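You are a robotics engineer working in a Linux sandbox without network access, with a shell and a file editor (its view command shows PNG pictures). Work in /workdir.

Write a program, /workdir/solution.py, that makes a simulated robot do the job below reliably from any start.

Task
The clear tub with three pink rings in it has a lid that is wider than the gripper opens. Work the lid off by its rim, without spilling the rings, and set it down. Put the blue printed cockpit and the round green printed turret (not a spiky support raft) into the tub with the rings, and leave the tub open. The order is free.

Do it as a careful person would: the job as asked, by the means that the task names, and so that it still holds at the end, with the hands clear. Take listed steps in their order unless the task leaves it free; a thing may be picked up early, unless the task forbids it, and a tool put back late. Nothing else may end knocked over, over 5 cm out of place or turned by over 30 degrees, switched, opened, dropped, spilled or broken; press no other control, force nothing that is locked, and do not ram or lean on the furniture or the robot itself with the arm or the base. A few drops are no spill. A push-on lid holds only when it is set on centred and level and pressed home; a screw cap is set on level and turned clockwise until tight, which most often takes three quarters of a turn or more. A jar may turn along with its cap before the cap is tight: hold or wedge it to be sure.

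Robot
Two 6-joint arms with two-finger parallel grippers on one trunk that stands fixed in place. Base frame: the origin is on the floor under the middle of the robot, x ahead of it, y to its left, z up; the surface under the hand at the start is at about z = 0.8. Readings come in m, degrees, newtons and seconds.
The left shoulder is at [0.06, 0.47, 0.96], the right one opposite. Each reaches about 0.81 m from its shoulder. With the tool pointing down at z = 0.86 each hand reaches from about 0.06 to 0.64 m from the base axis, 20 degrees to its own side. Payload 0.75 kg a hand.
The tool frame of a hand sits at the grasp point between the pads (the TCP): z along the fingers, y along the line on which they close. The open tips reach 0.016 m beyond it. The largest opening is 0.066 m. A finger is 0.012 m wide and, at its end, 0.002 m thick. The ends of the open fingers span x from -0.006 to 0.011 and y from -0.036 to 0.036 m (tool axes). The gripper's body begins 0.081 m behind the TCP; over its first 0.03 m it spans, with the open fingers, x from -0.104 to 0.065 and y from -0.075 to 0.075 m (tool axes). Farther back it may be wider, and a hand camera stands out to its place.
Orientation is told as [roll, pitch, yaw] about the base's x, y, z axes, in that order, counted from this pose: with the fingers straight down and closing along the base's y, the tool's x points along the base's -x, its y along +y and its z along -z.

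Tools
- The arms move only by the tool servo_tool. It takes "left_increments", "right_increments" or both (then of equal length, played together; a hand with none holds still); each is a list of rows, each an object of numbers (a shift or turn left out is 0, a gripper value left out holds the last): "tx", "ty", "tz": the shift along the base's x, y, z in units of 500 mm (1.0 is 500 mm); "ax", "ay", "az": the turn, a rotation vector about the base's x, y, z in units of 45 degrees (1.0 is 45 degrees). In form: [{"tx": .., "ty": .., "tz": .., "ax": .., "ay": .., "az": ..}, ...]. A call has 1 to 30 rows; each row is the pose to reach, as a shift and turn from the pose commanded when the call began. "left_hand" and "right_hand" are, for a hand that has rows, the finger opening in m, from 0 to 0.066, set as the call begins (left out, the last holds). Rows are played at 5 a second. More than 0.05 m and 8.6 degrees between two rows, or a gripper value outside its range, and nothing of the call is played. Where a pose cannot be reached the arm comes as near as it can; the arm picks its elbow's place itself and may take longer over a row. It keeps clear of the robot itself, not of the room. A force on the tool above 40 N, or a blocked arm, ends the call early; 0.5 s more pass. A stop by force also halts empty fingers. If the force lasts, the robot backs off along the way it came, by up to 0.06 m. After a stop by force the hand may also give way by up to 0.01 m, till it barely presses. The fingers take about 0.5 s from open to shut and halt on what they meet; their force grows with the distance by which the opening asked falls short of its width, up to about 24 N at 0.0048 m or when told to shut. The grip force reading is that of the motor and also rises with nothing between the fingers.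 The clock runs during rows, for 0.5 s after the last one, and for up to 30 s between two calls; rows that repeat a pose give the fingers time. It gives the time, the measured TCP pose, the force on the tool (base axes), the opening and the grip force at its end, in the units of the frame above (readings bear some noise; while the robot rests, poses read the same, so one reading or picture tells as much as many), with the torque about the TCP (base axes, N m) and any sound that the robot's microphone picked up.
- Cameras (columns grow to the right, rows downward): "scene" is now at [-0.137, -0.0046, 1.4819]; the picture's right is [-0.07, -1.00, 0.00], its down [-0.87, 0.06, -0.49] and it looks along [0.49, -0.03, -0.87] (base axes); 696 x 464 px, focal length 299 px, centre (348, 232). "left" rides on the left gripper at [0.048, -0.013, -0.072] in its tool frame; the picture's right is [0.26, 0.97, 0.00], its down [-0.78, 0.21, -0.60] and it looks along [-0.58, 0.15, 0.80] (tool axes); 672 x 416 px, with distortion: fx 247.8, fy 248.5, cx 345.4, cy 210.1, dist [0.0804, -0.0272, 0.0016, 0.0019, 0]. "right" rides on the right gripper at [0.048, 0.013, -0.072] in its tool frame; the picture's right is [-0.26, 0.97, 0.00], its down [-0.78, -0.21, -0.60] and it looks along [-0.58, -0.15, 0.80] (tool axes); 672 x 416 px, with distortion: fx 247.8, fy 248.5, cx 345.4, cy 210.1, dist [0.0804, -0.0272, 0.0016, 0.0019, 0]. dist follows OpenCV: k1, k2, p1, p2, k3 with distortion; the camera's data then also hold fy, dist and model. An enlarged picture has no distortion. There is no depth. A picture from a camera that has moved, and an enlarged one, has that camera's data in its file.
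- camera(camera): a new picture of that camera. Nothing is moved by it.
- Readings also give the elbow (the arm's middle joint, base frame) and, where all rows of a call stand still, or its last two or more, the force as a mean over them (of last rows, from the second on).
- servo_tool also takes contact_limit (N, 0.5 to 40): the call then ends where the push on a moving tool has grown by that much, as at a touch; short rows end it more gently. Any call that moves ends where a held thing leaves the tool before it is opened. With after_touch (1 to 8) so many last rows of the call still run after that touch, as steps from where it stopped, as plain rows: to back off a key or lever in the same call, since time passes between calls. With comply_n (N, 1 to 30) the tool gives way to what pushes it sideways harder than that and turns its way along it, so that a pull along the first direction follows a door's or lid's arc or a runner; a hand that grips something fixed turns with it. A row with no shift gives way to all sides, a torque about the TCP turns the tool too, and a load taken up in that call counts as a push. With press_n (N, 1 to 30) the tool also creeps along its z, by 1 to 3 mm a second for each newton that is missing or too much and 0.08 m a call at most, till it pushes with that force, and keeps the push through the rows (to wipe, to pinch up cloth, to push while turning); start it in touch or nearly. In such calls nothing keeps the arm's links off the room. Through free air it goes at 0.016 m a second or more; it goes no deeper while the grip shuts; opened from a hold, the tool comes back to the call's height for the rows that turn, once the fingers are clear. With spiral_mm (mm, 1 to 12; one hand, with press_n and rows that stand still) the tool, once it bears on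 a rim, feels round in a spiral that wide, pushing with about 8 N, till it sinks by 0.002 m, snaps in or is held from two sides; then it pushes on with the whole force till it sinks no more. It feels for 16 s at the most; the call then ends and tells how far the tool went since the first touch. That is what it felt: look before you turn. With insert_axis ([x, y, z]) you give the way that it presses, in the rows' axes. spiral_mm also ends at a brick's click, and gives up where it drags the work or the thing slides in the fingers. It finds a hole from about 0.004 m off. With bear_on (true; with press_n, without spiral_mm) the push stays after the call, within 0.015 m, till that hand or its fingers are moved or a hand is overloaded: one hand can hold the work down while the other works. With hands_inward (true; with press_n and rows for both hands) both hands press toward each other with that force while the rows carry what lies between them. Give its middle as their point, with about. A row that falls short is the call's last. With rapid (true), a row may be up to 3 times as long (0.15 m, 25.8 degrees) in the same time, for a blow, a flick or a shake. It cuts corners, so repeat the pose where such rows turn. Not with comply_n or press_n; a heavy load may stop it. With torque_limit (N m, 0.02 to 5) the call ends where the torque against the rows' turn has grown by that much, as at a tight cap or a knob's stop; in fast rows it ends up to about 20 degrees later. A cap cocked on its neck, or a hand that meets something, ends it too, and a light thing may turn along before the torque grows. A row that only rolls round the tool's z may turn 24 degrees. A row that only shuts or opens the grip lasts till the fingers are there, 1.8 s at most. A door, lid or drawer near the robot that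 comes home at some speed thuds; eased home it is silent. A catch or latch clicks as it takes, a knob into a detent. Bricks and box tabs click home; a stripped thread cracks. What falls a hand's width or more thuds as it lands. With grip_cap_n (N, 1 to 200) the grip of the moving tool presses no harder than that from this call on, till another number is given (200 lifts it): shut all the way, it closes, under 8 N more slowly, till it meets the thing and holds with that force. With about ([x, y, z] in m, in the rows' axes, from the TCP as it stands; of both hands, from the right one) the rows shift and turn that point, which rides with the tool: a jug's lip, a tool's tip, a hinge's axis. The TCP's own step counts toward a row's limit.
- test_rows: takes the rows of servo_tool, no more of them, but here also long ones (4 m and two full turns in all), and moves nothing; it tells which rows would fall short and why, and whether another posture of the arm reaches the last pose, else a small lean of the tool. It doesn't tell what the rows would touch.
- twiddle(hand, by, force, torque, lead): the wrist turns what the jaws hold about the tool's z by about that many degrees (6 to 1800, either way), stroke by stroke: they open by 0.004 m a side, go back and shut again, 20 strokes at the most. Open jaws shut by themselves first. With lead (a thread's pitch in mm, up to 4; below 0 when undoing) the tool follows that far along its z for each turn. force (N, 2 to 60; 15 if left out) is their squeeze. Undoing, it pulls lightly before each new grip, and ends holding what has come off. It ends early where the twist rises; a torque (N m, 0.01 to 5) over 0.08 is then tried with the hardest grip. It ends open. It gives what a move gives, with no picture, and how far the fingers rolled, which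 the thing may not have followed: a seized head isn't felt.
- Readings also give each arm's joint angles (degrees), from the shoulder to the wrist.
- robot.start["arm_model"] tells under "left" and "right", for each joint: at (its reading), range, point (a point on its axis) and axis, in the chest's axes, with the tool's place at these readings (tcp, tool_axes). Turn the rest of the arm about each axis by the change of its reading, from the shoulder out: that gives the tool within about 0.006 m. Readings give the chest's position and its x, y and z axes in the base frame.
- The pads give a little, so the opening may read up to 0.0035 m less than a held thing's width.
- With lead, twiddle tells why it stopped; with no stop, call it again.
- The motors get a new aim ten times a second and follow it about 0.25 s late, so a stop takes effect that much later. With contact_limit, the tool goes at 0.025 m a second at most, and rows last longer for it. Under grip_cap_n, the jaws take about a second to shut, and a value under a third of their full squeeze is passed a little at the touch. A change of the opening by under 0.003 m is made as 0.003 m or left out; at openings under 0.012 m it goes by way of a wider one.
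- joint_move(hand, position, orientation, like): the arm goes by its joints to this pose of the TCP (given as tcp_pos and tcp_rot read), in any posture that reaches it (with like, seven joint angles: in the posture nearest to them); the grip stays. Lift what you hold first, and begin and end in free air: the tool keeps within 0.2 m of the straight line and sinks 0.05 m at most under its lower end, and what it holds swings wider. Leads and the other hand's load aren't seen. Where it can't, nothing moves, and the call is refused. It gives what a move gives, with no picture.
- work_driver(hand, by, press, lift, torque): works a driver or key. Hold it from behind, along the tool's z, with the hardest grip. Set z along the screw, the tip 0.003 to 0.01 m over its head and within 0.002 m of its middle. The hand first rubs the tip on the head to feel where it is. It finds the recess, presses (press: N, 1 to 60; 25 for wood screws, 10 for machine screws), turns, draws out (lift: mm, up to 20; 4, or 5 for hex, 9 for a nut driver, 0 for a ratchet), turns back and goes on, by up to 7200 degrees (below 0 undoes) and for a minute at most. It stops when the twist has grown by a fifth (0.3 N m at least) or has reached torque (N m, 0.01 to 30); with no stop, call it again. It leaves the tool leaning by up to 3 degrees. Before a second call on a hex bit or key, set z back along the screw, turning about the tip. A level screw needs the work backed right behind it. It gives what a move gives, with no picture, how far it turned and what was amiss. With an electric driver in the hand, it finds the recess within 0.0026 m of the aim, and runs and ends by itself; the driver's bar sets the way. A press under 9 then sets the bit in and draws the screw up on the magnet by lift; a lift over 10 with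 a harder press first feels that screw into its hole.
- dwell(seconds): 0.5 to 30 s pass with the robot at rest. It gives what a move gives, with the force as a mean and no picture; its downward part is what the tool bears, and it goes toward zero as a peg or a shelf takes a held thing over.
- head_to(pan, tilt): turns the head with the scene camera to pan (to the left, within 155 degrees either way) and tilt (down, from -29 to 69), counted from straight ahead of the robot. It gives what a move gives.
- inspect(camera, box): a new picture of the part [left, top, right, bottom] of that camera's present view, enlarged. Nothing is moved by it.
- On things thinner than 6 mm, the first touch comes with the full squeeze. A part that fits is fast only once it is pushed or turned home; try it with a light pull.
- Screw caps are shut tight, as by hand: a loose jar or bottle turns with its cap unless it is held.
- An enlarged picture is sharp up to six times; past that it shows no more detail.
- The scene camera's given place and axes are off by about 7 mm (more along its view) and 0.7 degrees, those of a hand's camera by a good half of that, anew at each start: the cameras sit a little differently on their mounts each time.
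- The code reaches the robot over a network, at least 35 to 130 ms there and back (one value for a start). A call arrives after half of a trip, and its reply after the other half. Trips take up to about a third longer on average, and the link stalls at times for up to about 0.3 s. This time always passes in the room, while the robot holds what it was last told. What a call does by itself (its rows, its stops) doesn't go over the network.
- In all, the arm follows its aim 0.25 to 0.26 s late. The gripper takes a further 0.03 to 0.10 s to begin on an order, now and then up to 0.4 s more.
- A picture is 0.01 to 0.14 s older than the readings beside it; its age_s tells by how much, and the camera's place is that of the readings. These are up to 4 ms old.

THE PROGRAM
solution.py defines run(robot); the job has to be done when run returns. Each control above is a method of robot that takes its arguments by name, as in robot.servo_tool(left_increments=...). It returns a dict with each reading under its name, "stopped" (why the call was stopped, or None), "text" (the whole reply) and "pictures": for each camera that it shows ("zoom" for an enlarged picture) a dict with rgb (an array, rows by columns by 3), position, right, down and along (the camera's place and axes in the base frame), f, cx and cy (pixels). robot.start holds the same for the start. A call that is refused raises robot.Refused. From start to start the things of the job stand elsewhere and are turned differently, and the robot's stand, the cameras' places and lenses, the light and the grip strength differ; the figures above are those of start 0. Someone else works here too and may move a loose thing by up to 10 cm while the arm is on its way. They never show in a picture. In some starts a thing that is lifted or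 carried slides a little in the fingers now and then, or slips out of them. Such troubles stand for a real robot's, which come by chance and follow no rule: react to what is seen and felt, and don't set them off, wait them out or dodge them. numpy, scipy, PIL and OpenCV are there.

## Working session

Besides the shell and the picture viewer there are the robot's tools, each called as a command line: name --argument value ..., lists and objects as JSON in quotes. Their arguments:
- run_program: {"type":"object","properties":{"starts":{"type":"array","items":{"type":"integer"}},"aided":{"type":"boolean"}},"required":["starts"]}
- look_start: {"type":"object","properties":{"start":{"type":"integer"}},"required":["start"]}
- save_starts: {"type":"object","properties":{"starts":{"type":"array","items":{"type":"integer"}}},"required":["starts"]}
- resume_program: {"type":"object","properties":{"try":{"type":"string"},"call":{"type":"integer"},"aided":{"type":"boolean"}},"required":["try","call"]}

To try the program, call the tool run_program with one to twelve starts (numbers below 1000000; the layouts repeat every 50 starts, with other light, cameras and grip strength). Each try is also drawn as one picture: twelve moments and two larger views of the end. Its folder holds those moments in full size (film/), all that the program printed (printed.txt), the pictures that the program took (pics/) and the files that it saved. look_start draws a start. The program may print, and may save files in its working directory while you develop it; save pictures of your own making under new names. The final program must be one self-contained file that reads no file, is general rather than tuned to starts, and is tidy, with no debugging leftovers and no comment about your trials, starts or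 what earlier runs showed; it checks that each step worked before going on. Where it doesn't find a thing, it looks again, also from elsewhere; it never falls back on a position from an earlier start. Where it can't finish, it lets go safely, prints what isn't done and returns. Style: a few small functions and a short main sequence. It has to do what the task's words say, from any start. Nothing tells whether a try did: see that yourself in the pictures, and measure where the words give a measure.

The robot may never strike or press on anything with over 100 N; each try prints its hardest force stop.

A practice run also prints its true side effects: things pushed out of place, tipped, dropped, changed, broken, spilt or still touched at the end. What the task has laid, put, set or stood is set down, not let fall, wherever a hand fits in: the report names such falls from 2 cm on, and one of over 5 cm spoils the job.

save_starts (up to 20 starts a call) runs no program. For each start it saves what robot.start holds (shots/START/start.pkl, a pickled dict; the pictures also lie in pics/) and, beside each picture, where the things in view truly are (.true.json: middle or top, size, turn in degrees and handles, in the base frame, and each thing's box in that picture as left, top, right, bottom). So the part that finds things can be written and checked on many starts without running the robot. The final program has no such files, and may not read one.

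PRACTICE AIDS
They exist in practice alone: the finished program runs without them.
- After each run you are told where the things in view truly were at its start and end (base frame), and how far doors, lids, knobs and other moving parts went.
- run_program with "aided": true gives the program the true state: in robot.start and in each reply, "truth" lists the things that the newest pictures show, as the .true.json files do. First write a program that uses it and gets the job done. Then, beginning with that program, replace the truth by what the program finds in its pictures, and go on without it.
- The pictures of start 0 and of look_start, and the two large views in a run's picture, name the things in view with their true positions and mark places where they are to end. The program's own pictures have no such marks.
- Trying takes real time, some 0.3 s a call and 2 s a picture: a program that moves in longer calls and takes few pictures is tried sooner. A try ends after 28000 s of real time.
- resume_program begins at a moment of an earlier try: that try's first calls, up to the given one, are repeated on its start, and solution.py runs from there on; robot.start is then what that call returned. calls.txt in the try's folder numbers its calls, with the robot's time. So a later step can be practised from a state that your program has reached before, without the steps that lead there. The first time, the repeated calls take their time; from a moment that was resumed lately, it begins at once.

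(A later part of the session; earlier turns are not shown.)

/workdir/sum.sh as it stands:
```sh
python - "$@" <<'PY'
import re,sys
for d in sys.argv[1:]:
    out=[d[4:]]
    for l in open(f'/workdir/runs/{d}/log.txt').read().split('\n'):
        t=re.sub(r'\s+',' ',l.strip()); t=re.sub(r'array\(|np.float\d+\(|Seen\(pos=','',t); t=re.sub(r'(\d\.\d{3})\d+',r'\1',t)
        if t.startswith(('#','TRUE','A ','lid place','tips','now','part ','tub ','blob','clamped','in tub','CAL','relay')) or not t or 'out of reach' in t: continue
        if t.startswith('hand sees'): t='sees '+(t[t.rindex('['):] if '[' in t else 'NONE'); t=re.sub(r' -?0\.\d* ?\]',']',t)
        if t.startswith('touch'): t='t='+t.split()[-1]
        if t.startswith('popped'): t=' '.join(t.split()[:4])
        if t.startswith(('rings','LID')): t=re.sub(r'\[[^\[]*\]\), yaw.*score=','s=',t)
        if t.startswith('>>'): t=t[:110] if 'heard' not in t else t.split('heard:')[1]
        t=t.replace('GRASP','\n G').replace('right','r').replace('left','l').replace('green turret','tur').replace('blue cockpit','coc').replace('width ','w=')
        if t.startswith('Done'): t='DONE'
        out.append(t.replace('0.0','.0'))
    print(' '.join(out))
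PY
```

run_program --starts '[213,208,160,263,258,210]' --aided true

```text
start 213: the program ran to its end; ended at 439 s after 369 calls; force stops 6, the hardest at 44 N; side effects: printed turret was let fall 4 cm into its place; picture: runs/032_start213/film.png
truly, at the start (base frame, m): print tub middle [0.43, -0.1, 0.836], turned -90.0 degrees; printed cockpit middle [0.546, 0.071, 0.812], turned 169.0 degrees; printed turret middle [0.603, 0.046, 0.814], turned 112.0 degrees; print tub lid middle [0.43, -0.1, 0.87], turned -90.0 degrees; printed collar middle [0.394, -0.049, 0.825], turned -91.0 degrees; printed collar middle [0.393, -0.153, 0.825], turned -91.0 degrees; printed collar middle [0.393, -0.101, 0.825], turned -91.0 degrees; support raft middle [0.585, 0.205, 0.81], turned -110.0 degrees; support raft middle [0.585, -0.325, 0.812], turned -50.0 degrees; cockpit print middle [0.69, 0.07, 0.918], turned -90.0 degrees; turret print middle [0.69, 0.132, 0.921], turned -90.0 degrees; printed hull middle [0.65, -0.23, 0.815], turned -90.0 degrees
truly, at the end (base frame, m): print tub middle [0.462, -0.074, 0.836], turned -93.0 degrees; printed cockpit middle [0.488, -0.104, 0.815], turned 95.0 degrees; printed turret middle [0.472, -0.044, 0.818], turned 176.0 degrees; print tub lid middle [0.44, -0.339, 0.805], turned -89.0 degrees; masking tape middle [0.59, -0.475, 0.809], turned -90.0 degrees; support raft middle [0.585, -0.325, 0.812], turned -50.0 degrees; sponge middle [0.61, -0.56, 0.816]; printed collar middle [0.426, -0.126, 0.825], turned -96.0 degrees
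truly, parts that move: kitchen scale tare button slides from 0 (shut) to 2 (open) mm: -0 at the start, -0 to -0 on the way, -0 at the end; stirrer knob turns from 0 (shut) to 180 (open) degrees: 0 at the start, 0 to 0 on the way, 0 at the end
Done: the lid is off and set down, and the cockpit and the turret are in the tub.

start 208: the program ran to its end; ended at 255 s after 214 calls; force stops 0; side effects: none; picture: runs/032_start208/film.png
truly, at the start (base frame, m): print tub middle [0.38, -0.2, 0.836], turned -90.0 degrees; printed cockpit middle [0.352, 0.168, 0.812], turned -38.0 degrees; printed turret middle [0.562, 0.015, 0.814], turned -23.0 degrees; print tub lid middle [0.38, -0.2, 0.87], turned -90.0 degrees; printed collar middle [0.343, -0.253, 0.825], turned -91.0 degrees; printed collar middle [0.343, -0.201, 0.825], turned -91.0 degrees; printed collar middle [0.344, -0.149, 0.825], turned -91.0 degrees; printed hull middle [0.6, -0.33, 0.815], turned -90.0 degrees; support raft middle [0.535, -0.425, 0.812], turned -50.0 degrees; plastic scraper middle [0.598, -0.16, 0.803], turned -15.0 degrees; support raft middle [0.535, 0.105, 0.81], turned -110.0 degrees; cockpit print middle [0.64, -0.03, 0.918], turned -90.0 degrees; turret print middle [0.64, 0.032, 0.921], turned -90.0 degrees; sanding block middle [0.704, -0.22, 0.815], turned -90.0 degrees; beaker middle [0.64, -0.5, 0.845], turned -90.0 degrees; loaded build plate middle [0.64, 0.0, 0.856], turned -90.0 degrees
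truly, at the end (base frame, m): print tub middle [0.38, -0.2, 0.836], turned -90.0 degrees; printed cockpit middle [0.405, -0.237, 0.815], turned 92.0 degrees; printed turret middle [0.408, -0.194, 0.817], turned -70.0 degrees; print tub lid middle [0.393, -0.447, 0.805], turned -88.0 degrees; printed collar middle [0.343, -0.253, 0.825], turned -91.0 degrees; printed collar middle [0.343, -0.2, 0.825], turned -91.0 degrees; support raft middle [0.535, -0.425, 0.812], turned -50.0 degrees; masking tape middle [0.54, -0.575, 0.809], turned -90.0 degrees; printed collar middle [0.344, -0.148, 0.825], turned -91.0 degrees; printed collar middle [0.57, 0.56, 0.813], turned -50.0 degrees; beaker middle [0.64, -0.5, 0.845], turned -90.0 degrees; sponge middle [0.56, -0.66, 0.816]; printed hull middle [0.6, -0.33, 0.815], turned -90.0 degrees
truly, parts that move: kitchen scale tare button slides from 0 (shut) to 2 (open) mm: -0 at the start, -0 to -0 on the way, -0 at the end; stirrer knob turns from 0 (shut) to 180 (open) degrees: 0 at the start, 0 to 0 on the way, 0 at the end
Done: the lid is off and set down, and the cockpit and the turret are in the tub.

start 160: the program ran to its end; ended at 237 s after 204 calls; force stops 0; side effects: none; picture: runs/032_start160/film.png
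truly, at the start (base frame, m): print tub middle [0.43, -0.2, 0.836], turned -90.0 degrees; printed cockpit middle [0.336, 0.071, 0.812], turned -162.0 degrees; printed turret middle [0.557, -0.052, 0.814], turned -82.0 degrees; printed collar middle [0.394, -0.149, 0.825], turned -91.0 degrees; print tub lid middle [0.43, -0.2, 0.87], turned -90.0 degrees; printed collar middle [0.393, -0.201, 0.825], turned -91.0 degrees; printed collar middle [0.393, -0.253, 0.825], turned -91.0 degrees; support raft middle [0.585, 0.105, 0.81], turned -110.0 degrees; turret print middle [0.69, 0.032, 0.921], turned -90.0 degrees; cockpit print middle [0.69, -0.03, 0.918], turned -90.0 degrees; loaded build plate middle [0.69, 0.0, 0.856], turned -90.0 degrees
truly, at the end (base frame, m): print tub middle [0.424, -0.248, 0.836], turned -87.0 degrees; printed cockpit middle [0.449, -0.218, 0.815], turned -87.0 degrees; printed turret middle [0.444, -0.265, 0.817], turned -137.0 degrees; print tub lid middle [0.438, -0.418, 0.842], turned -85.0 degrees; printed collar middle [0.389, -0.304, 0.825], turned -88.0 degrees; printed collar middle [0.388, -0.251, 0.825], turned -89.0 degrees; printed collar middle [0.386, -0.198, 0.825], turned -88.0 degrees; support raft middle [0.585, -0.425, 0.812], turned -50.0 degrees; masking tape middle [0.59, -0.575, 0.809], turned -90.0 degrees
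truly, parts that move: kitchen scale tare button slides from 0 (shut) to 2 (open) mm: -0 at the start, -0 to -0 on the way, -0 at the end; stirrer knob turns from 0 (shut) to 180 (open) degrees: 0 at the start, 0 to 0 on the way, 0 at the end
Not done: both parts are in the open tub, but I do not see the lid lying flat on the bench

start 263: the program ran to its end; ended at 319 s after 261 calls; force stops 0; side effects: none; picture: runs/032_start263/film.png
truly, at the start (base frame, m): print tub middle [0.43, -0.1, 0.836], turned -90.0 degrees; printed cockpit middle [0.546, 0.071, 0.812], turned 169.0 degrees; printed turret middle [0.603, 0.046, 0.814], turned 112.0 degrees; print tub lid middle [0.43, -0.1, 0.87], turned -90.0 degrees; printed collar middle [0.393, -0.153, 0.825], turned -91.0 degrees; printed collar middle [0.393, -0.101, 0.825], turned -91.0 degrees; printed collar middle [0.394, -0.049, 0.825], turned -91.0 degrees; support raft middle [0.585, -0.325, 0.812], turned -50.0 degrees; printed hull middle [0.65, -0.23, 0.815], turned -90.0 degrees; support raft middle [0.585, 0.205, 0.81], turned -110.0 degrees; plastic scraper middle [0.648, -0.059, 0.803], turned -15.0 degrees; cockpit print middle [0.69, 0.07, 0.918], turned -90.0 degrees; turret print middle [0.69, 0.132, 0.921], turned -90.0 degrees
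truly, at the end (base frame, m): print tub middle [0.433, -0.098, 0.836], turned -89.0 degrees; printed cockpit middle [0.455, -0.13, 0.815], turned 100.0 degrees; printed turret middle [0.457, -0.069, 0.817], turned 97.0 degrees; print tub lid middle [0.438, -0.347, 0.805], turned -88.0 degrees; masking tape middle [0.59, -0.475, 0.809], turned -90.0 degrees; printed collar middle [0.397, -0.151, 0.825], turned -90.0 degrees; support raft middle [0.585, -0.325, 0.812], turned -50.0 degrees; sponge middle [0.61, -0.56, 0.816]
truly, parts that move: kitchen scale tare button slides from 0 (shut) to 2 (open) mm: -0 at the start, -0 to -0 on the way, -0 at the end; stirrer knob turns from 0 (shut) to 180 (open) degrees: 0 at the start, 0 to 0 on the way, 0 at the end
Done: the lid is off and set down, and the cockpit and the turret are in the tub.

start 258: the program ran to its end; ended at 251 s after 219 calls; force stops 0; side effects: none; picture: runs/032_start258/film.png
truly, at the start (base frame, m): print tub middle [0.38, -0.2, 0.836], turned -90.0 degrees; printed cockpit middle [0.352, 0.168, 0.812], turned -38.0 degrees; printed turret middle [0.562, 0.015, 0.814], turned -23.0 degrees; print tub lid middle [0.38, -0.2, 0.87], turned -90.0 degrees; printed collar middle [0.343, -0.201, 0.825], turned -91.0 degrees; printed collar middle [0.344, -0.149, 0.825], turned -91.0 degrees; printed collar middle [0.343, -0.253, 0.825], turned -91.0 degrees; support raft middle [0.535, 0.105, 0.81], turned -110.0 degrees; turret print middle [0.64, 0.032, 0.921], turned -90.0 degrees; cockpit print middle [0.64, -0.03, 0.918], turned -90.0 degrees; loaded build plate middle [0.64, 0.0, 0.856], turned -90.0 degrees; plastic scraper middle [0.598, -0.159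, 0.803], turned -15.0 degrees; printed hull middle [0.6, -0.33, 0.815], turned -90.0 degrees
truly, at the end (base frame, m): print tub middle [0.382, -0.196, 0.836], turned -89.0 degrees; printed cockpit middle [0.414, -0.228, 0.815], turned 95.0 degrees; printed turret middle [0.414, -0.182, 0.817], turned -69.0 degrees; print tub lid middle [0.394, -0.446, 0.805], turned -89.0 degrees; printed collar middle [0.345, -0.25, 0.825], turned -91.0 degrees; support raft middle [0.535, -0.425, 0.812], turned -50.0 degrees; printed collar middle [0.346, -0.197, 0.825], turned -90.0 degrees; masking tape middle [0.54, -0.575, 0.809], turned -90.0 degrees; printed collar middle [0.346, -0.145, 0.825], turned -90.0 degrees; printed collar middle [0.57, 0.56, 0.813], turned -50.0 degrees; printed hull middle [0.6, -0.33, 0.815], turned -90.0 degrees; beaker middle [0.64, -0.5, 0.845], turned -90.0 degrees; sponge middle [0.56, -0.66, 0.816]
truly, parts that move: kitchen scale tare button slides from 0 (shut) to 2 (open) mm: -0 at the start, -0 to -0 on the way, -0 at the end; stirrer knob turns from 0 (shut) to 180 (open) degrees: 0 at the start, 0 to 0 on the way, 0 at the end
Done: the lid is off and set down, and the cockpit and the turret are in the tub.

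start 210: the program ran to its end; ended at 328 s after 277 calls; force stops 0; side effects: none; picture: runs/032_start210/film.png
truly, at the start (base frame, m): print tub middle [0.43, -0.2, 0.836], turned -90.0 degrees; printed cockpit middle [0.336, 0.071, 0.812], turned -162.0 degrees; printed turret middle [0.557, -0.052, 0.814], turned -82.0 degrees; print tub lid middle [0.43, -0.2, 0.87], turned -90.0 degrees; printed collar middle [0.393, -0.201, 0.825], turned -91.0 degrees; printed collar middle [0.393, -0.253, 0.825], turned -91.0 degrees; printed collar middle [0.394, -0.149, 0.825], turned -91.0 degrees; support raft middle [0.585, 0.105, 0.81], turned -110.0 degrees; support raft middle [0.585, -0.425, 0.812], turned -50.0 degrees; plastic scraper middle [0.648, -0.159, 0.803], turned -15.0 degrees; printed hull middle [0.65, -0.33, 0.815], turned -90.0 degrees; cockpit print middle [0.69, -0.03, 0.918], turned -90.0 degrees; turret print middle [0.69, 0.032, 0.921], turned -90.0 degrees; loaded build plate middle [0.69, 0.0, 0.856], turned -90.0 degrees
truly, at the end (base frame, m): print tub middle [0.416, -0.208, 0.836], turned -90.0 degrees; printed cockpit middle [0.44, -0.236, 0.815], turned -93.0 degrees; printed turret middle [0.435, -0.174, 0.817], turned -122.0 degrees; print tub lid middle [0.427, -0.448, 0.805], turned -90.0 degrees; printed collar middle [0.378, -0.261, 0.825], turned -92.0 degrees; printed collar middle [0.38, -0.208, 0.825], turned -91.0 degrees; printed collar middle [0.38, -0.156, 0.825], turned -91.0 degrees; support raft middle [0.585, -0.425, 0.812], turned -50.0 degrees; masking tape middle [0.59, -0.575, 0.809], turned -90.0 degrees
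truly, parts that move: kitchen scale tare button slides from 0 (shut) to 2 (open) mm: -0 at the start, -0 to -0 on the way, -0 at the end; stirrer knob turns from 0 (shut) to 180 (open) degrees: 0 at the start, 0 to 0 on the way, 0 at the end
Done: the lid is off and set down, and the cockpit and the turret are in the tub.
```

```bash
cd /workdir && ./sum.sh $(ls runs | grep ^032) | sed 's/stopped in row . (. hand): the force on the tool passed its limit at/STOP/g; s/(the readings are from a//g' | cut -c1-420; awk '/popped/{f=1} f{print} /LID/{exit}' runs/032_start160/log.txt | sed 's/ J .*//' | cut -c1-170 | tail -32
```

```text
start160 popped False toe 4.5  pop popped True toe 1.5 rings [-.005 -.008] >> 129.9 stopped in row 4 (r hand): the held thing l the tool; the commanded pose is now the measured o LID 0.133 [.048 0.111 0. ] -20.5 
 G r tur -.001 [ 0.557 -.059] 24 56 tilt-6 head [-0. 0.] sees [-.004 -.001] sees [-.000 .002] t=-.001 miss .008 -.001 t=-.001 miss -.002 .001 w=.035 over tub 0.26 [0. .002] .0 put r .012 
 G r coc -.006 [0.335 .064] 16 -73 tilt0 head [0. 0.] sees [.004 .000] sees [.000 .002] t=-.001 miss -.006 -.003 t=-.002 miss .001 -.001 w=.031 over tub 0.27 [0. .002] .0 put r .012 Not done: both parts are in the open tub, but I do not see the lid lying flat on the bench
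start208  pop popped True toe 4.5 rings [-.003 .01 ] LID 0.391 [.017 .011 0. ] 2.0 
 G l coc .019 [0.344 0.162] 0 -127 tilt0 head [0. 0.] sees [ .014 -.000] sees [-.001 .001] t=.002 miss -.000 -.002 w=.031 put l .004 
 G r coc .017 [ 0.309 -.032] 0 -64 tilt0 head [-0. 0.] sees [-.006 .012] sees [ .004 -.001] t=.006 miss .001 .004 w=.030 over tub 0.25 [-.002 .002] .0 put r .009 
 G r tur -.033 [0.564 .007] 44 43 tilt0 head None sees [ .009 -.009] sees [.006 .003] t=.007 miss -.001 .000 w=.035 over tub 0.26 [0. .001] .0 put r .019 DONE
start210 popped False toe 4.5  pop popped True toe 1.5 rings [-.003 .003] LID 0.397 [-.001 .01 0. ] -1.0 
 G r coc -.007 [0.336 .067] 20 -75 tilt0 head [-0. -0.] sees [ .001 -.005] sees [-.000 .001] t=-.003 miss -.009 .000 t=-.003 miss .002 -.000 w=.030 over tub 0.28 [-.001 0. ] -0.5 put r .011 
 G r tur -.008 [ 0.557 -.059] 24 40 tilt0 head [-0. 0.] sees [-.003 -.000] sees [-.000 .001] t=.012 miss -.008 .001 t=.019 miss -.014 -.000 
 G r tur -.005 [ 0.557 -.059] 24 40 tilt0 head [-.001 0. ] sees [-.003 -.000] sees [-.000 .001] t=.006 miss -.005 .001 t=.011 miss -.008 -.000 t=.017 miss -.013 .000 
 G r tur -.004 [ 0.557 -.059] 24 40 tilt0 head [-0. 0.] sees [-.003 -.000] sees [-0. .001] t=-.001 miss .007 -.000 t=-.001 miss -.002 .000 w=.036 over tub 0.3 [-.001 0. ] .0 put r .010 DONE
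start213  pop popped True toe 4.5 rings [-.004 .006] LID 0.375 [.01 .01 0. ] 0.5 
 G l coc -.017 [0.536 .064] 20 70 tilt-18 head [-0. -.001] sees [.011 .006] sees [-.002 -.002] t=-.002 miss -.006 -.003 t=-.002 miss .002 .001 w=.029 put l .011 
 G r coc -.000 [0.319 .023] 0 -52 tilt0 head [-0. -0.] sees [.003 .018] sees [ .001 -.000] t=.005 miss .001 .002 w=.031 over tub 0.33 [-.001 0. ] .0 put r .009 
 G l tur -.024 [0.596 .039] 40 -39 tilt0 head [-.004 -.001] sees [-.002 .007] sees [-.002 -.000] t=.0 miss .020 -.001 t=.0 miss -.006 .002 t=.000 miss -.007 -.003 t=.007 miss -.022 -.001 
 G r tur -.047 [0.596 .039] 52 20 tilt11 head None sees [ .033 -.000] sees NONE 
 G r tur -.050 [0.596 .039] 52 20 tilt11 head None sees [.041 .002] sees [.015 .014] >> 323.8 STOP 44 N (the readings are from  >> 324.9 STOP 43 N (the readings are from  
 G l tur -.024 [0.596 .039] 40 -39 tilt0 head [-.003 -.001] sees [-.002 .008] sees [-.001 -.001] t=.000 miss .019 -.003 t=-.000 miss -.002 .004 w=.034 put l .009 
 G r tur .007 [0.306 .013] 4 3 tilt1 head [ 0. -0.] sees [.003 .020] sees [ .001 -.002] t=.005 miss -.001 -.005 t=.006 miss -.001 -.002 w=.036 >> 416.2 STOP 40 N (the readings are from  over tub 0.29 [-.001 0. ] .0 >> 420.5 STOP 40 N (the readings are from  >> 422.4 STOP 40 N (the readings are from  >> 423.7 STOP 40 N (the readings are from  put r .049 DONE
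start258  pop popped True toe 4.5 rings [-.004 .009] LID 0.389 [.016 .012 0. ] 1.0 
 G l coc .019 [0.347 0.158] 0 -127 tilt0 head [-0. -0.] sees [.010 .003] sees [-.000 .002] t=.001 miss -.000 -.003 w=.031 put l .014 
 G r coc .016 [ 0.31 -.024] 0 -61 tilt0 head [-0. 0.] sees [-.009 .012] sees [ .003 -.000] t=.006 miss -.000 .005 t=.006 miss .002 -.003 w=.030 over tub 0.29 [-.001 0. ] -0.5 put r .009 
 G r tur -.034 [0.559 .005] 40 44 tilt0 head None sees [ .012 -.004] sees [.004 .000] t=.007 miss -.001 .001 w=.034 over tub 0.28 [0. .001] .0 put r .015 DONE
start263  pop popped True toe 4.5 rings [-.004 .004] LID 0.311 [0. .01 0. ] 1.5 
 G l coc -.017 [0.537 .066] 20 68 tilt-18 head [ 0. -0.] sees [.009 .006] sees [-.001 -.003] t=-.002 miss -.004 -.002 t=-.002 miss .000 .001 w=.029 put l .011 
 G r coc -.001 [0.322 .027] 0 -60 tilt0 head [-.001 .001] sees [.002 .018] sees [ .000 -.002] t=.007 miss .006 -.000 t=.006 miss .001 -.000 w=.031 over tub 0.27 [-.001 .001] 1.0 put r .010 
 G l tur -.025 [0.597 .041] 40 -39 tilt0 head [-.002 -.001] sees [-.000 .003] sees [-.000 -.000] t=.0 miss .01 -.003 t=.000 miss .001 .001 w=.035 put l .011 
 G r tur .001 [0.302 .019] 0 -11 tilt0 head [.001 0. ] sees [.000 .017] sees [ .002 -.004] t=.006 miss .001 -.003 w=.036 over tub 0.31 [0. 0.] 1.0 put r .008 DONE
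# r 99.0 [0.4328, -0.3448, 0.8826] [70.1, 0.0, 6.0] F [12.4, -3.4, -6.7] w 0.046 0.0
# r 99.8 [0.4308, -0.3368, 0.8805] [69.7, -0.1, 6.6] F [12.2, -3.0, -6.4] w 0.046 0.1
# r 100.5 [0.43, -0.3281, 0.8786] [69.8, 0.1, 6.2] F [14.3, -3.6, -8.5] w 0.046 0.0
# r 101.4 [0.4305, -0.3185, 0.8807] [70.3, -0.1, 6.3] F [13.3, -2.8, -7.2] w 0.046 0.1
# r 102.1 [0.4299, -0.3094, 0.8793] [70.2, -0.1, 6.1] F [12.2, -3.6, -8.5] w 0.046 0.2
# r 104.5 [0.4309, -0.3044, 0.8791] [70.0, -0.1, 5.6] F [7.9, -6.8, -6.5] w 0.046 0.2
# l 105.8 [0.4363, -0.0629, 0.8199] [-2.7, -50.2, -85.9] F [16.5, -16.8, -9.0] w 0.0561 0.1
# l 108.0 [0.4409, -0.0661, 0.9679] [-3.2, -50.0, -85.2] F [0.3, -1.0, -7.8] w 0.0561 0.1
# l 111.8 [0.2832, 0.4452, 1.0884] [1.4, -1.3, -2.2] F [2.7, -1.2, -8.4] w 0.066 0.1
# r 113.4 [0.4293, -0.2997, 0.8804] [70.1, -0.1, 6.0] F [6.7, -2.5, -0.3] w 0.0132 28.2
# r 114.7 [0.4294, -0.2991, 0.9096] [70.0, 0.3, 5.7] F [3.1, 1.2, -7.1] w 0.0112 27.6
# r 116.3 [0.4293, -0.2992, 0.91] [70.0, 0.1, 5.8] F [2.0, 0.4, 0.5] w 0.0183 0.2
# r 117.6 [0.4293, -0.2992, 0.9099] [70.0, 0.5, 5.7] F [-0.3, 0.4, -0.5] w 0.011 28.4
# r 119.0 [0.4293, -0.303, 0.9427] [79.3, -1.0, 6.1] F [-8.5, 1.6, -0.2] w 0.0101 28.0
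      TRUE [('int tub', [0.425, -0.198, 0.836], -87.0, 0), ('tub lid', [0.425, -0.2, 0.924], -88.0, 10)]
# r 121.4 [0.4319, -0.3048, 0.9774] [104.8, -0.4, 5.4] F [-12.3, 0.2, 5.7] w 0.0084 28.0
      TRUE [('tub lid', [0.428, -0.211, 0.927], -89.0, 31)]
   rings [-0.005 -0.008]
# r 125.5 [0.4405, -0.5041, 0.9745] [105.7, -0.7, 5.8] F [-12.7, 9.2, 5.7] w 0.0084 28.5
   >> 125.5 right hand out of reach, approached as far as the arm can: row 15 (row 15: joint 5 at its end (1 is at the shoulder); short by 0.017 m and 1.0 degrees)
      TRUE [('int tub', [0.425, -0.237, 0.836], -87.0, 0), ('tub lid', [0.433, -0.41, 0.925], -89.0, 31)]
# r 128.4 [0.4407, -0.5464, 0.8846] [75.3, 0.9, 6.6] F [-10.2, 8.1, 5.7] w 0.0099 28.1
      TRUE [('int tub', [0.422, -0.246, 0.836], -87.0, 0), ('tub lid', [0.431, -0.437, 0.877], -88.0, 3)]
# r 129.9 [0.4424, -0.5538, 0.8616] [68.6, 0.8, 6.0] F [-6.8, 4.5, 0.4] w 0.0 19.9
   >> 129.9 stopped in row 4 (right hand): the held thing left the tool; the commanded pose is now the measured one
      TRUE [('int tub', [0.423, -0.249, 0.836], -87.0, 0), ('tub lid', [0.438, -0.418, 0.842], -85.0, 21)]
# r 131.8 [0.4457, -0.5916, 0.8792] [68.9, 0.0, 6.0] F [-15.1, 12.8, 3.2] w 0.026 0.1
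# r 133.3 [0.4459, -0.5933, 0.949] [70.1, 1.8, 6.0] F [-2.7, 2.1, -8.3] w 0.026 0.1
# r 134.1 [0.4461, -0.5932, 0.9665] [68.6, 0.2, 5.9] F [6.4, -5.3, -4.4] w 0.026 0.2
# r 136.6 [0.286, -0.4496, 1.076] [-1.0, 0.0, 2.3] F [10.7, 0.0, 5.9] w 0.066 0.1
   tub Tub(pos=array([ 0.421, -0.255,  0.874]), yaw=np.float64(3.0), score=np.float32(0.14040199), covered=True) Tub(pos=array([ 0.429, -0.251,  0.874]), yaw=np.float64(3
   LID 0.1332828 [0.048 0.111 0.   ] -20.5
```

```bash
cd /workdir && awk '/GRASP left green/{c++} c==1' runs/032_start213/log.txt | awk '/GRASP right/{exit} {print}' | grep -E "^# l|miss|touch|TRUE" | sed 's/ w 0.*J/ J/' | cut -c1-130 | head -32; awk '/GRASP right green/{c++} c==1' runs/032_start210/log.txt | grep -E "^# r|miss|touch|TRUE" | sed 's/ w 0.*J/ J/' | cut -c1-130 | head -18;  grep TRUE runs/032_start210/log.txt | tail -8 | cut -c1-150
```

```text
# l 235.3 [0.5499, 0.0794, 0.9438] [-0.5, -39.4, -38.2] F [-12.7, 10.7, 0.8] J [38, 32, 0, 74, 1, 35, 0]
# l 236.3 [0.5571, 0.0693, 0.8844] [-0.2, -40.9, -38.7] F [2.6, -1.4, 4.6] J [39, 39, 0, 75, 0, 25, 0]
# l 237.6 [0.5641, 0.0647, 0.8479] [0.1, -39.4, -39.1] F [-14.0, 9.9, 3.2] J [39, 44, 0, 72, 0, 24, -1]
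# l 238.4 [0.5711, 0.0648, 0.8538] [0.4, -40.2, -39.4] F [-15.9, 11.8, 1.8] J [38, 44, 0, 71, 1, 25, -2]
# l 239.4 [0.5714, 0.0651, 0.8538] [-0.1, -40.2, -38.4] F [5.3, -3.9, 2.0] J [38, 44, 0, 71, 0, 25, -1]
# l 240.3 [0.5674, 0.0664, 0.848] [-0.2, -39.4, -38.3] F [8.8, -6.6, -0.2] J [38, 44, 0, 72, 0, 25, 0]
# l 241.1 [0.5662, 0.0657, 0.8466] [0.0, -39.5, -38.8] F [11.1, -9.1, -1.3] J [39, 44, 0, 72, 0, 24, 0]
# l 242.1 [0.5654, 0.0655, 0.847] [0.1, -39.0, -39.2] F [8.9, -6.8, -4.2] J [39, 44, 0, 72, 1, 25, -1]
# l 242.9 [0.567, 0.0651, 0.8486] [0.0, -39.7, -38.7] F [13.6, -9.9, -6.1] J [39, 44, 0, 72, 0, 24, 0]
# l 244.2 [0.582, 0.0532, 0.8601] [0.0, -42.0, -38.7] F [-15.9, 13.6, 2.3] J [39, 46, 0, 67, 0, 25, 0]
# l 245.0 [0.5786, 0.0539, 0.8279] [-0.3, -40.1, -38.8] F [-11.9, 9.8, 4.8] J [39, 49, 0, 66, 1, 24, -1]
# l 247.9 [0.5803, 0.0523, 0.8174] [0.0, -40.6, -39.0] F [-11.6, 11.0, 8.8] J [39, 51, 0, 66, 1, 23, -1]
   touch left [-0.0096  0.0058  0.    ] 0.0
   miss 0.0208 -0.001
# l 249.3 [0.5957, 0.0408, 0.8175] [0.2, -39.8, -39.0] F [-17.1, 14.8, 2.4] J [39, 55, 0, 57, 0, 28, 0]
# l 250.3 [0.595, 0.0388, 0.8195] [0.0, -39.3, -38.6] F [-13.4, 12.9, 0.3] J [39, 55, 0, 56, 0, 30, 0]
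# l 251.2 [0.5949, 0.0387, 0.8195] [-0.1, -39.3, -38.6] F [-10.5, 9.5, -0.9] J [39, 55, 0, 56, 0, 30, 0]
# l 252.2 [0.5956, 0.0371, 0.8203] [-0.1, -40.0, -39.0] F [15.4, -12.2, -4.3] J [39, 55, 0, 56, 0, 29, 0]
# l 253.1 [0.5954, 0.0376, 0.8199] [-0.1, -39.8, -38.9] F [17.7, -13.4, -6.1] J [39, 55, 0, 56, 0, 29, 0]
# l 255.9 [0.5995, 0.0357, 0.8174] [0.0, -41.9, -38.6] F [-3.2, 2.5, 7.6] J [39, 56, 0, 56, 0, 26, 1]
   touch left [ 0.0096 -0.0108  0.    ] 0.0
   miss -0.0069 0.0027
# l 257.1 [0.596, 0.0388, 0.8171] [0.9, -40.2, -40.7] F [5.7, -5.2, 0.6] J [39, 55, 0, 57, 1, 28, -2]
# l 258.1 [0.5937, 0.0421, 0.8176] [-0.1, -39.3, -38.7] F [19.2, -14.5, -2.4] J [39, 55, 0, 57, 0, 29, 0]
# l 259.2 [0.5929, 0.043, 0.8175] [-0.3, -39.1, -38.3] F [15.2, -14.4, -3.7] J [39, 55, 0, 58, 0, 29, 0]
# l 260.3 [0.5951, 0.0464, 0.8175] [-0.7, -38.9, -37.6] F [-0.4, 0.3, -4.2] J [38, 54, 0, 58, 1, 29, 0]
# l 261.3 [0.5958, 0.0463, 0.8185] [0.1, -39.2, -38.6] F [4.5, -2.5, -6.2] J [38, 54, 0, 58, 0, 29, 0]
# l 264.2 [0.6012, 0.042, 0.8178] [0.2, -42.0, -38.7] F [-2.8, 2.9, 5.1] J [38, 55, 0, 58, 0, 25, 0]
   touch left [ 0.0113 -0.0045  0.0004] 0.0004
   miss -0.0076 -0.0039
# l 265.4 [0.5965, 0.0444, 0.817] [0.9, -40.3, -40.0] F [18.8, -13.5, -1.8] J [38, 55, 0, 58, 0, 27, -2]
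# l 266.5 [0.5914, 0.046, 0.8176] [-0.1, -39.3, -38.3] F [20.6, -12.5, -4.3] J [39, 54, 0, 59, 0, 28, 0]
# r 213.6 [0.5277, -0.0842, 0.9536] [0.0, -23.4, 39.4] F [-18.0, -15.5, -5.5] J [40, 37, 0, 58, 0, 62, 0]
# r 214.6 [0.5342, -0.0776, 0.8975] [0.1, -24.5, 39.9] F [2.5, 3.2, 5.5] J [40, 41, 0, 63, 0, 52, -1]
# r 215.9 [0.5375, -0.0738, 0.8563] [0.2, -23.4, 39.4] F [-16.5, -14.6, 1.7] J [40, 45, 0, 62, 0, 49, 0]
# r 216.7 [0.5418, -0.0684, 0.8609] [0.1, -24.1, 39.6] F [-18.9, -16.8, -1.3] J [40, 46, 0, 60, 0, 50, 0]
# r 217.7 [0.5414, -0.0673, 0.8616] [-0.1, -24.1, 39.7] F [0.0, -0.7, 1.7] J [40, 46, 0, 60, 0, 50, 0]
# r 218.9 [0.5455, -0.0634, 0.8358] [-0.2, -23.6, 39.7] F [-18.1, -16.3, 2.1] J [40, 50, 0, 58, 0, 49, 0]
# r 219.7 [0.5488, -0.0602, 0.8324] [0.0, -24.8, 39.7] F [-2.6, -1.9, 4.2] J [40, 50, 0, 58, 0, 47, 0]
# r 222.5 [0.5505, -0.0583, 0.8308] [0.1, -25.6, 39.7] F [-4.8, -3.0, 8.5] J [40, 50, 0, 58, 0, 46, 0]
   touch right [-0.0036 -0.0016  0.0129] 0.0129
   miss -0.0083 0.0017
# r 223.6 [0.5449, -0.0635, 0.8277] [0.1, -23.7, 39.5] F [19.7, 15.7, 3.8] J [40, 50, 0, 59, 0, 48, 0]
# r 224.6 [0.5406, -0.0659, 0.827] [-0.1, -22.3, 39.7] F [16.0, 12.6, -1.6] J [40, 50, 0, 59, 0, 49, 1]
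# r 225.6 [0.5402, -0.0652, 0.828] [-0.2, -22.6, 39.6] F [17.8, 14.3, -4.3] J [40, 50, 0, 59, -1, 49, 1]
# r 226.7 [0.5411, -0.0627, 0.834] [-0.1, -23.5, 39.5] F [4.3, 2.5, -7.2] J [40, 49, 0, 59, -1, 48, 1]
# r 227.4 [0.5414, -0.0611, 0.838] [0.3, -24.0, 39.4] F [-2.6, -0.5, -8.6] J [40, 49, 0, 59, 0, 48, 1]
# r 230.3 [0.5472, -0.0561, 0.8372] [0.3, -27.0, 39.4] F [4.0, 4.6, 5.4] J [40, 49, 0, 60, 0, 44, 1]
   touch right [-0.0069  0.0006  0.0193] 0.0193
   miss -0.0141 -0.0002
      TRUE [('int tub', [0.425, -0.197, 0.836], -89.0, 0), ('cockpit', [0.445, -0.226, 0.823], -91.0, 22)]
      TRUE [('cockpit', [0.449, -0.225, 0.815], -92.0, 0)]
      TRUE [('int tub', [0.417, -0.202, 0.836], -89.0, 0), ('cockpit', [0.441, -0.23, 0.815], -92.0, 0)]
      TRUE [('int tub', [0.416, -0.208, 0.836], -90.0, 0), ('cockpit', [0.439, -0.236, 0.815], -93.0, 0)]
      TRUE [(' turret', [0.558, -0.053, 0.815], -82.0, 0)]
      TRUE [(' turret', [0.437, -0.177, 0.913], -120.0, 26)]
      TRUE [('cockpit', [0.44, -0.236, 0.815], -93.0, 0), (' turret', [0.44, -0.175, 0.824], -120.0, 24)]
      TRUE [(' turret', [0.435, -0.174, 0.817], -122.0, 0)]
```

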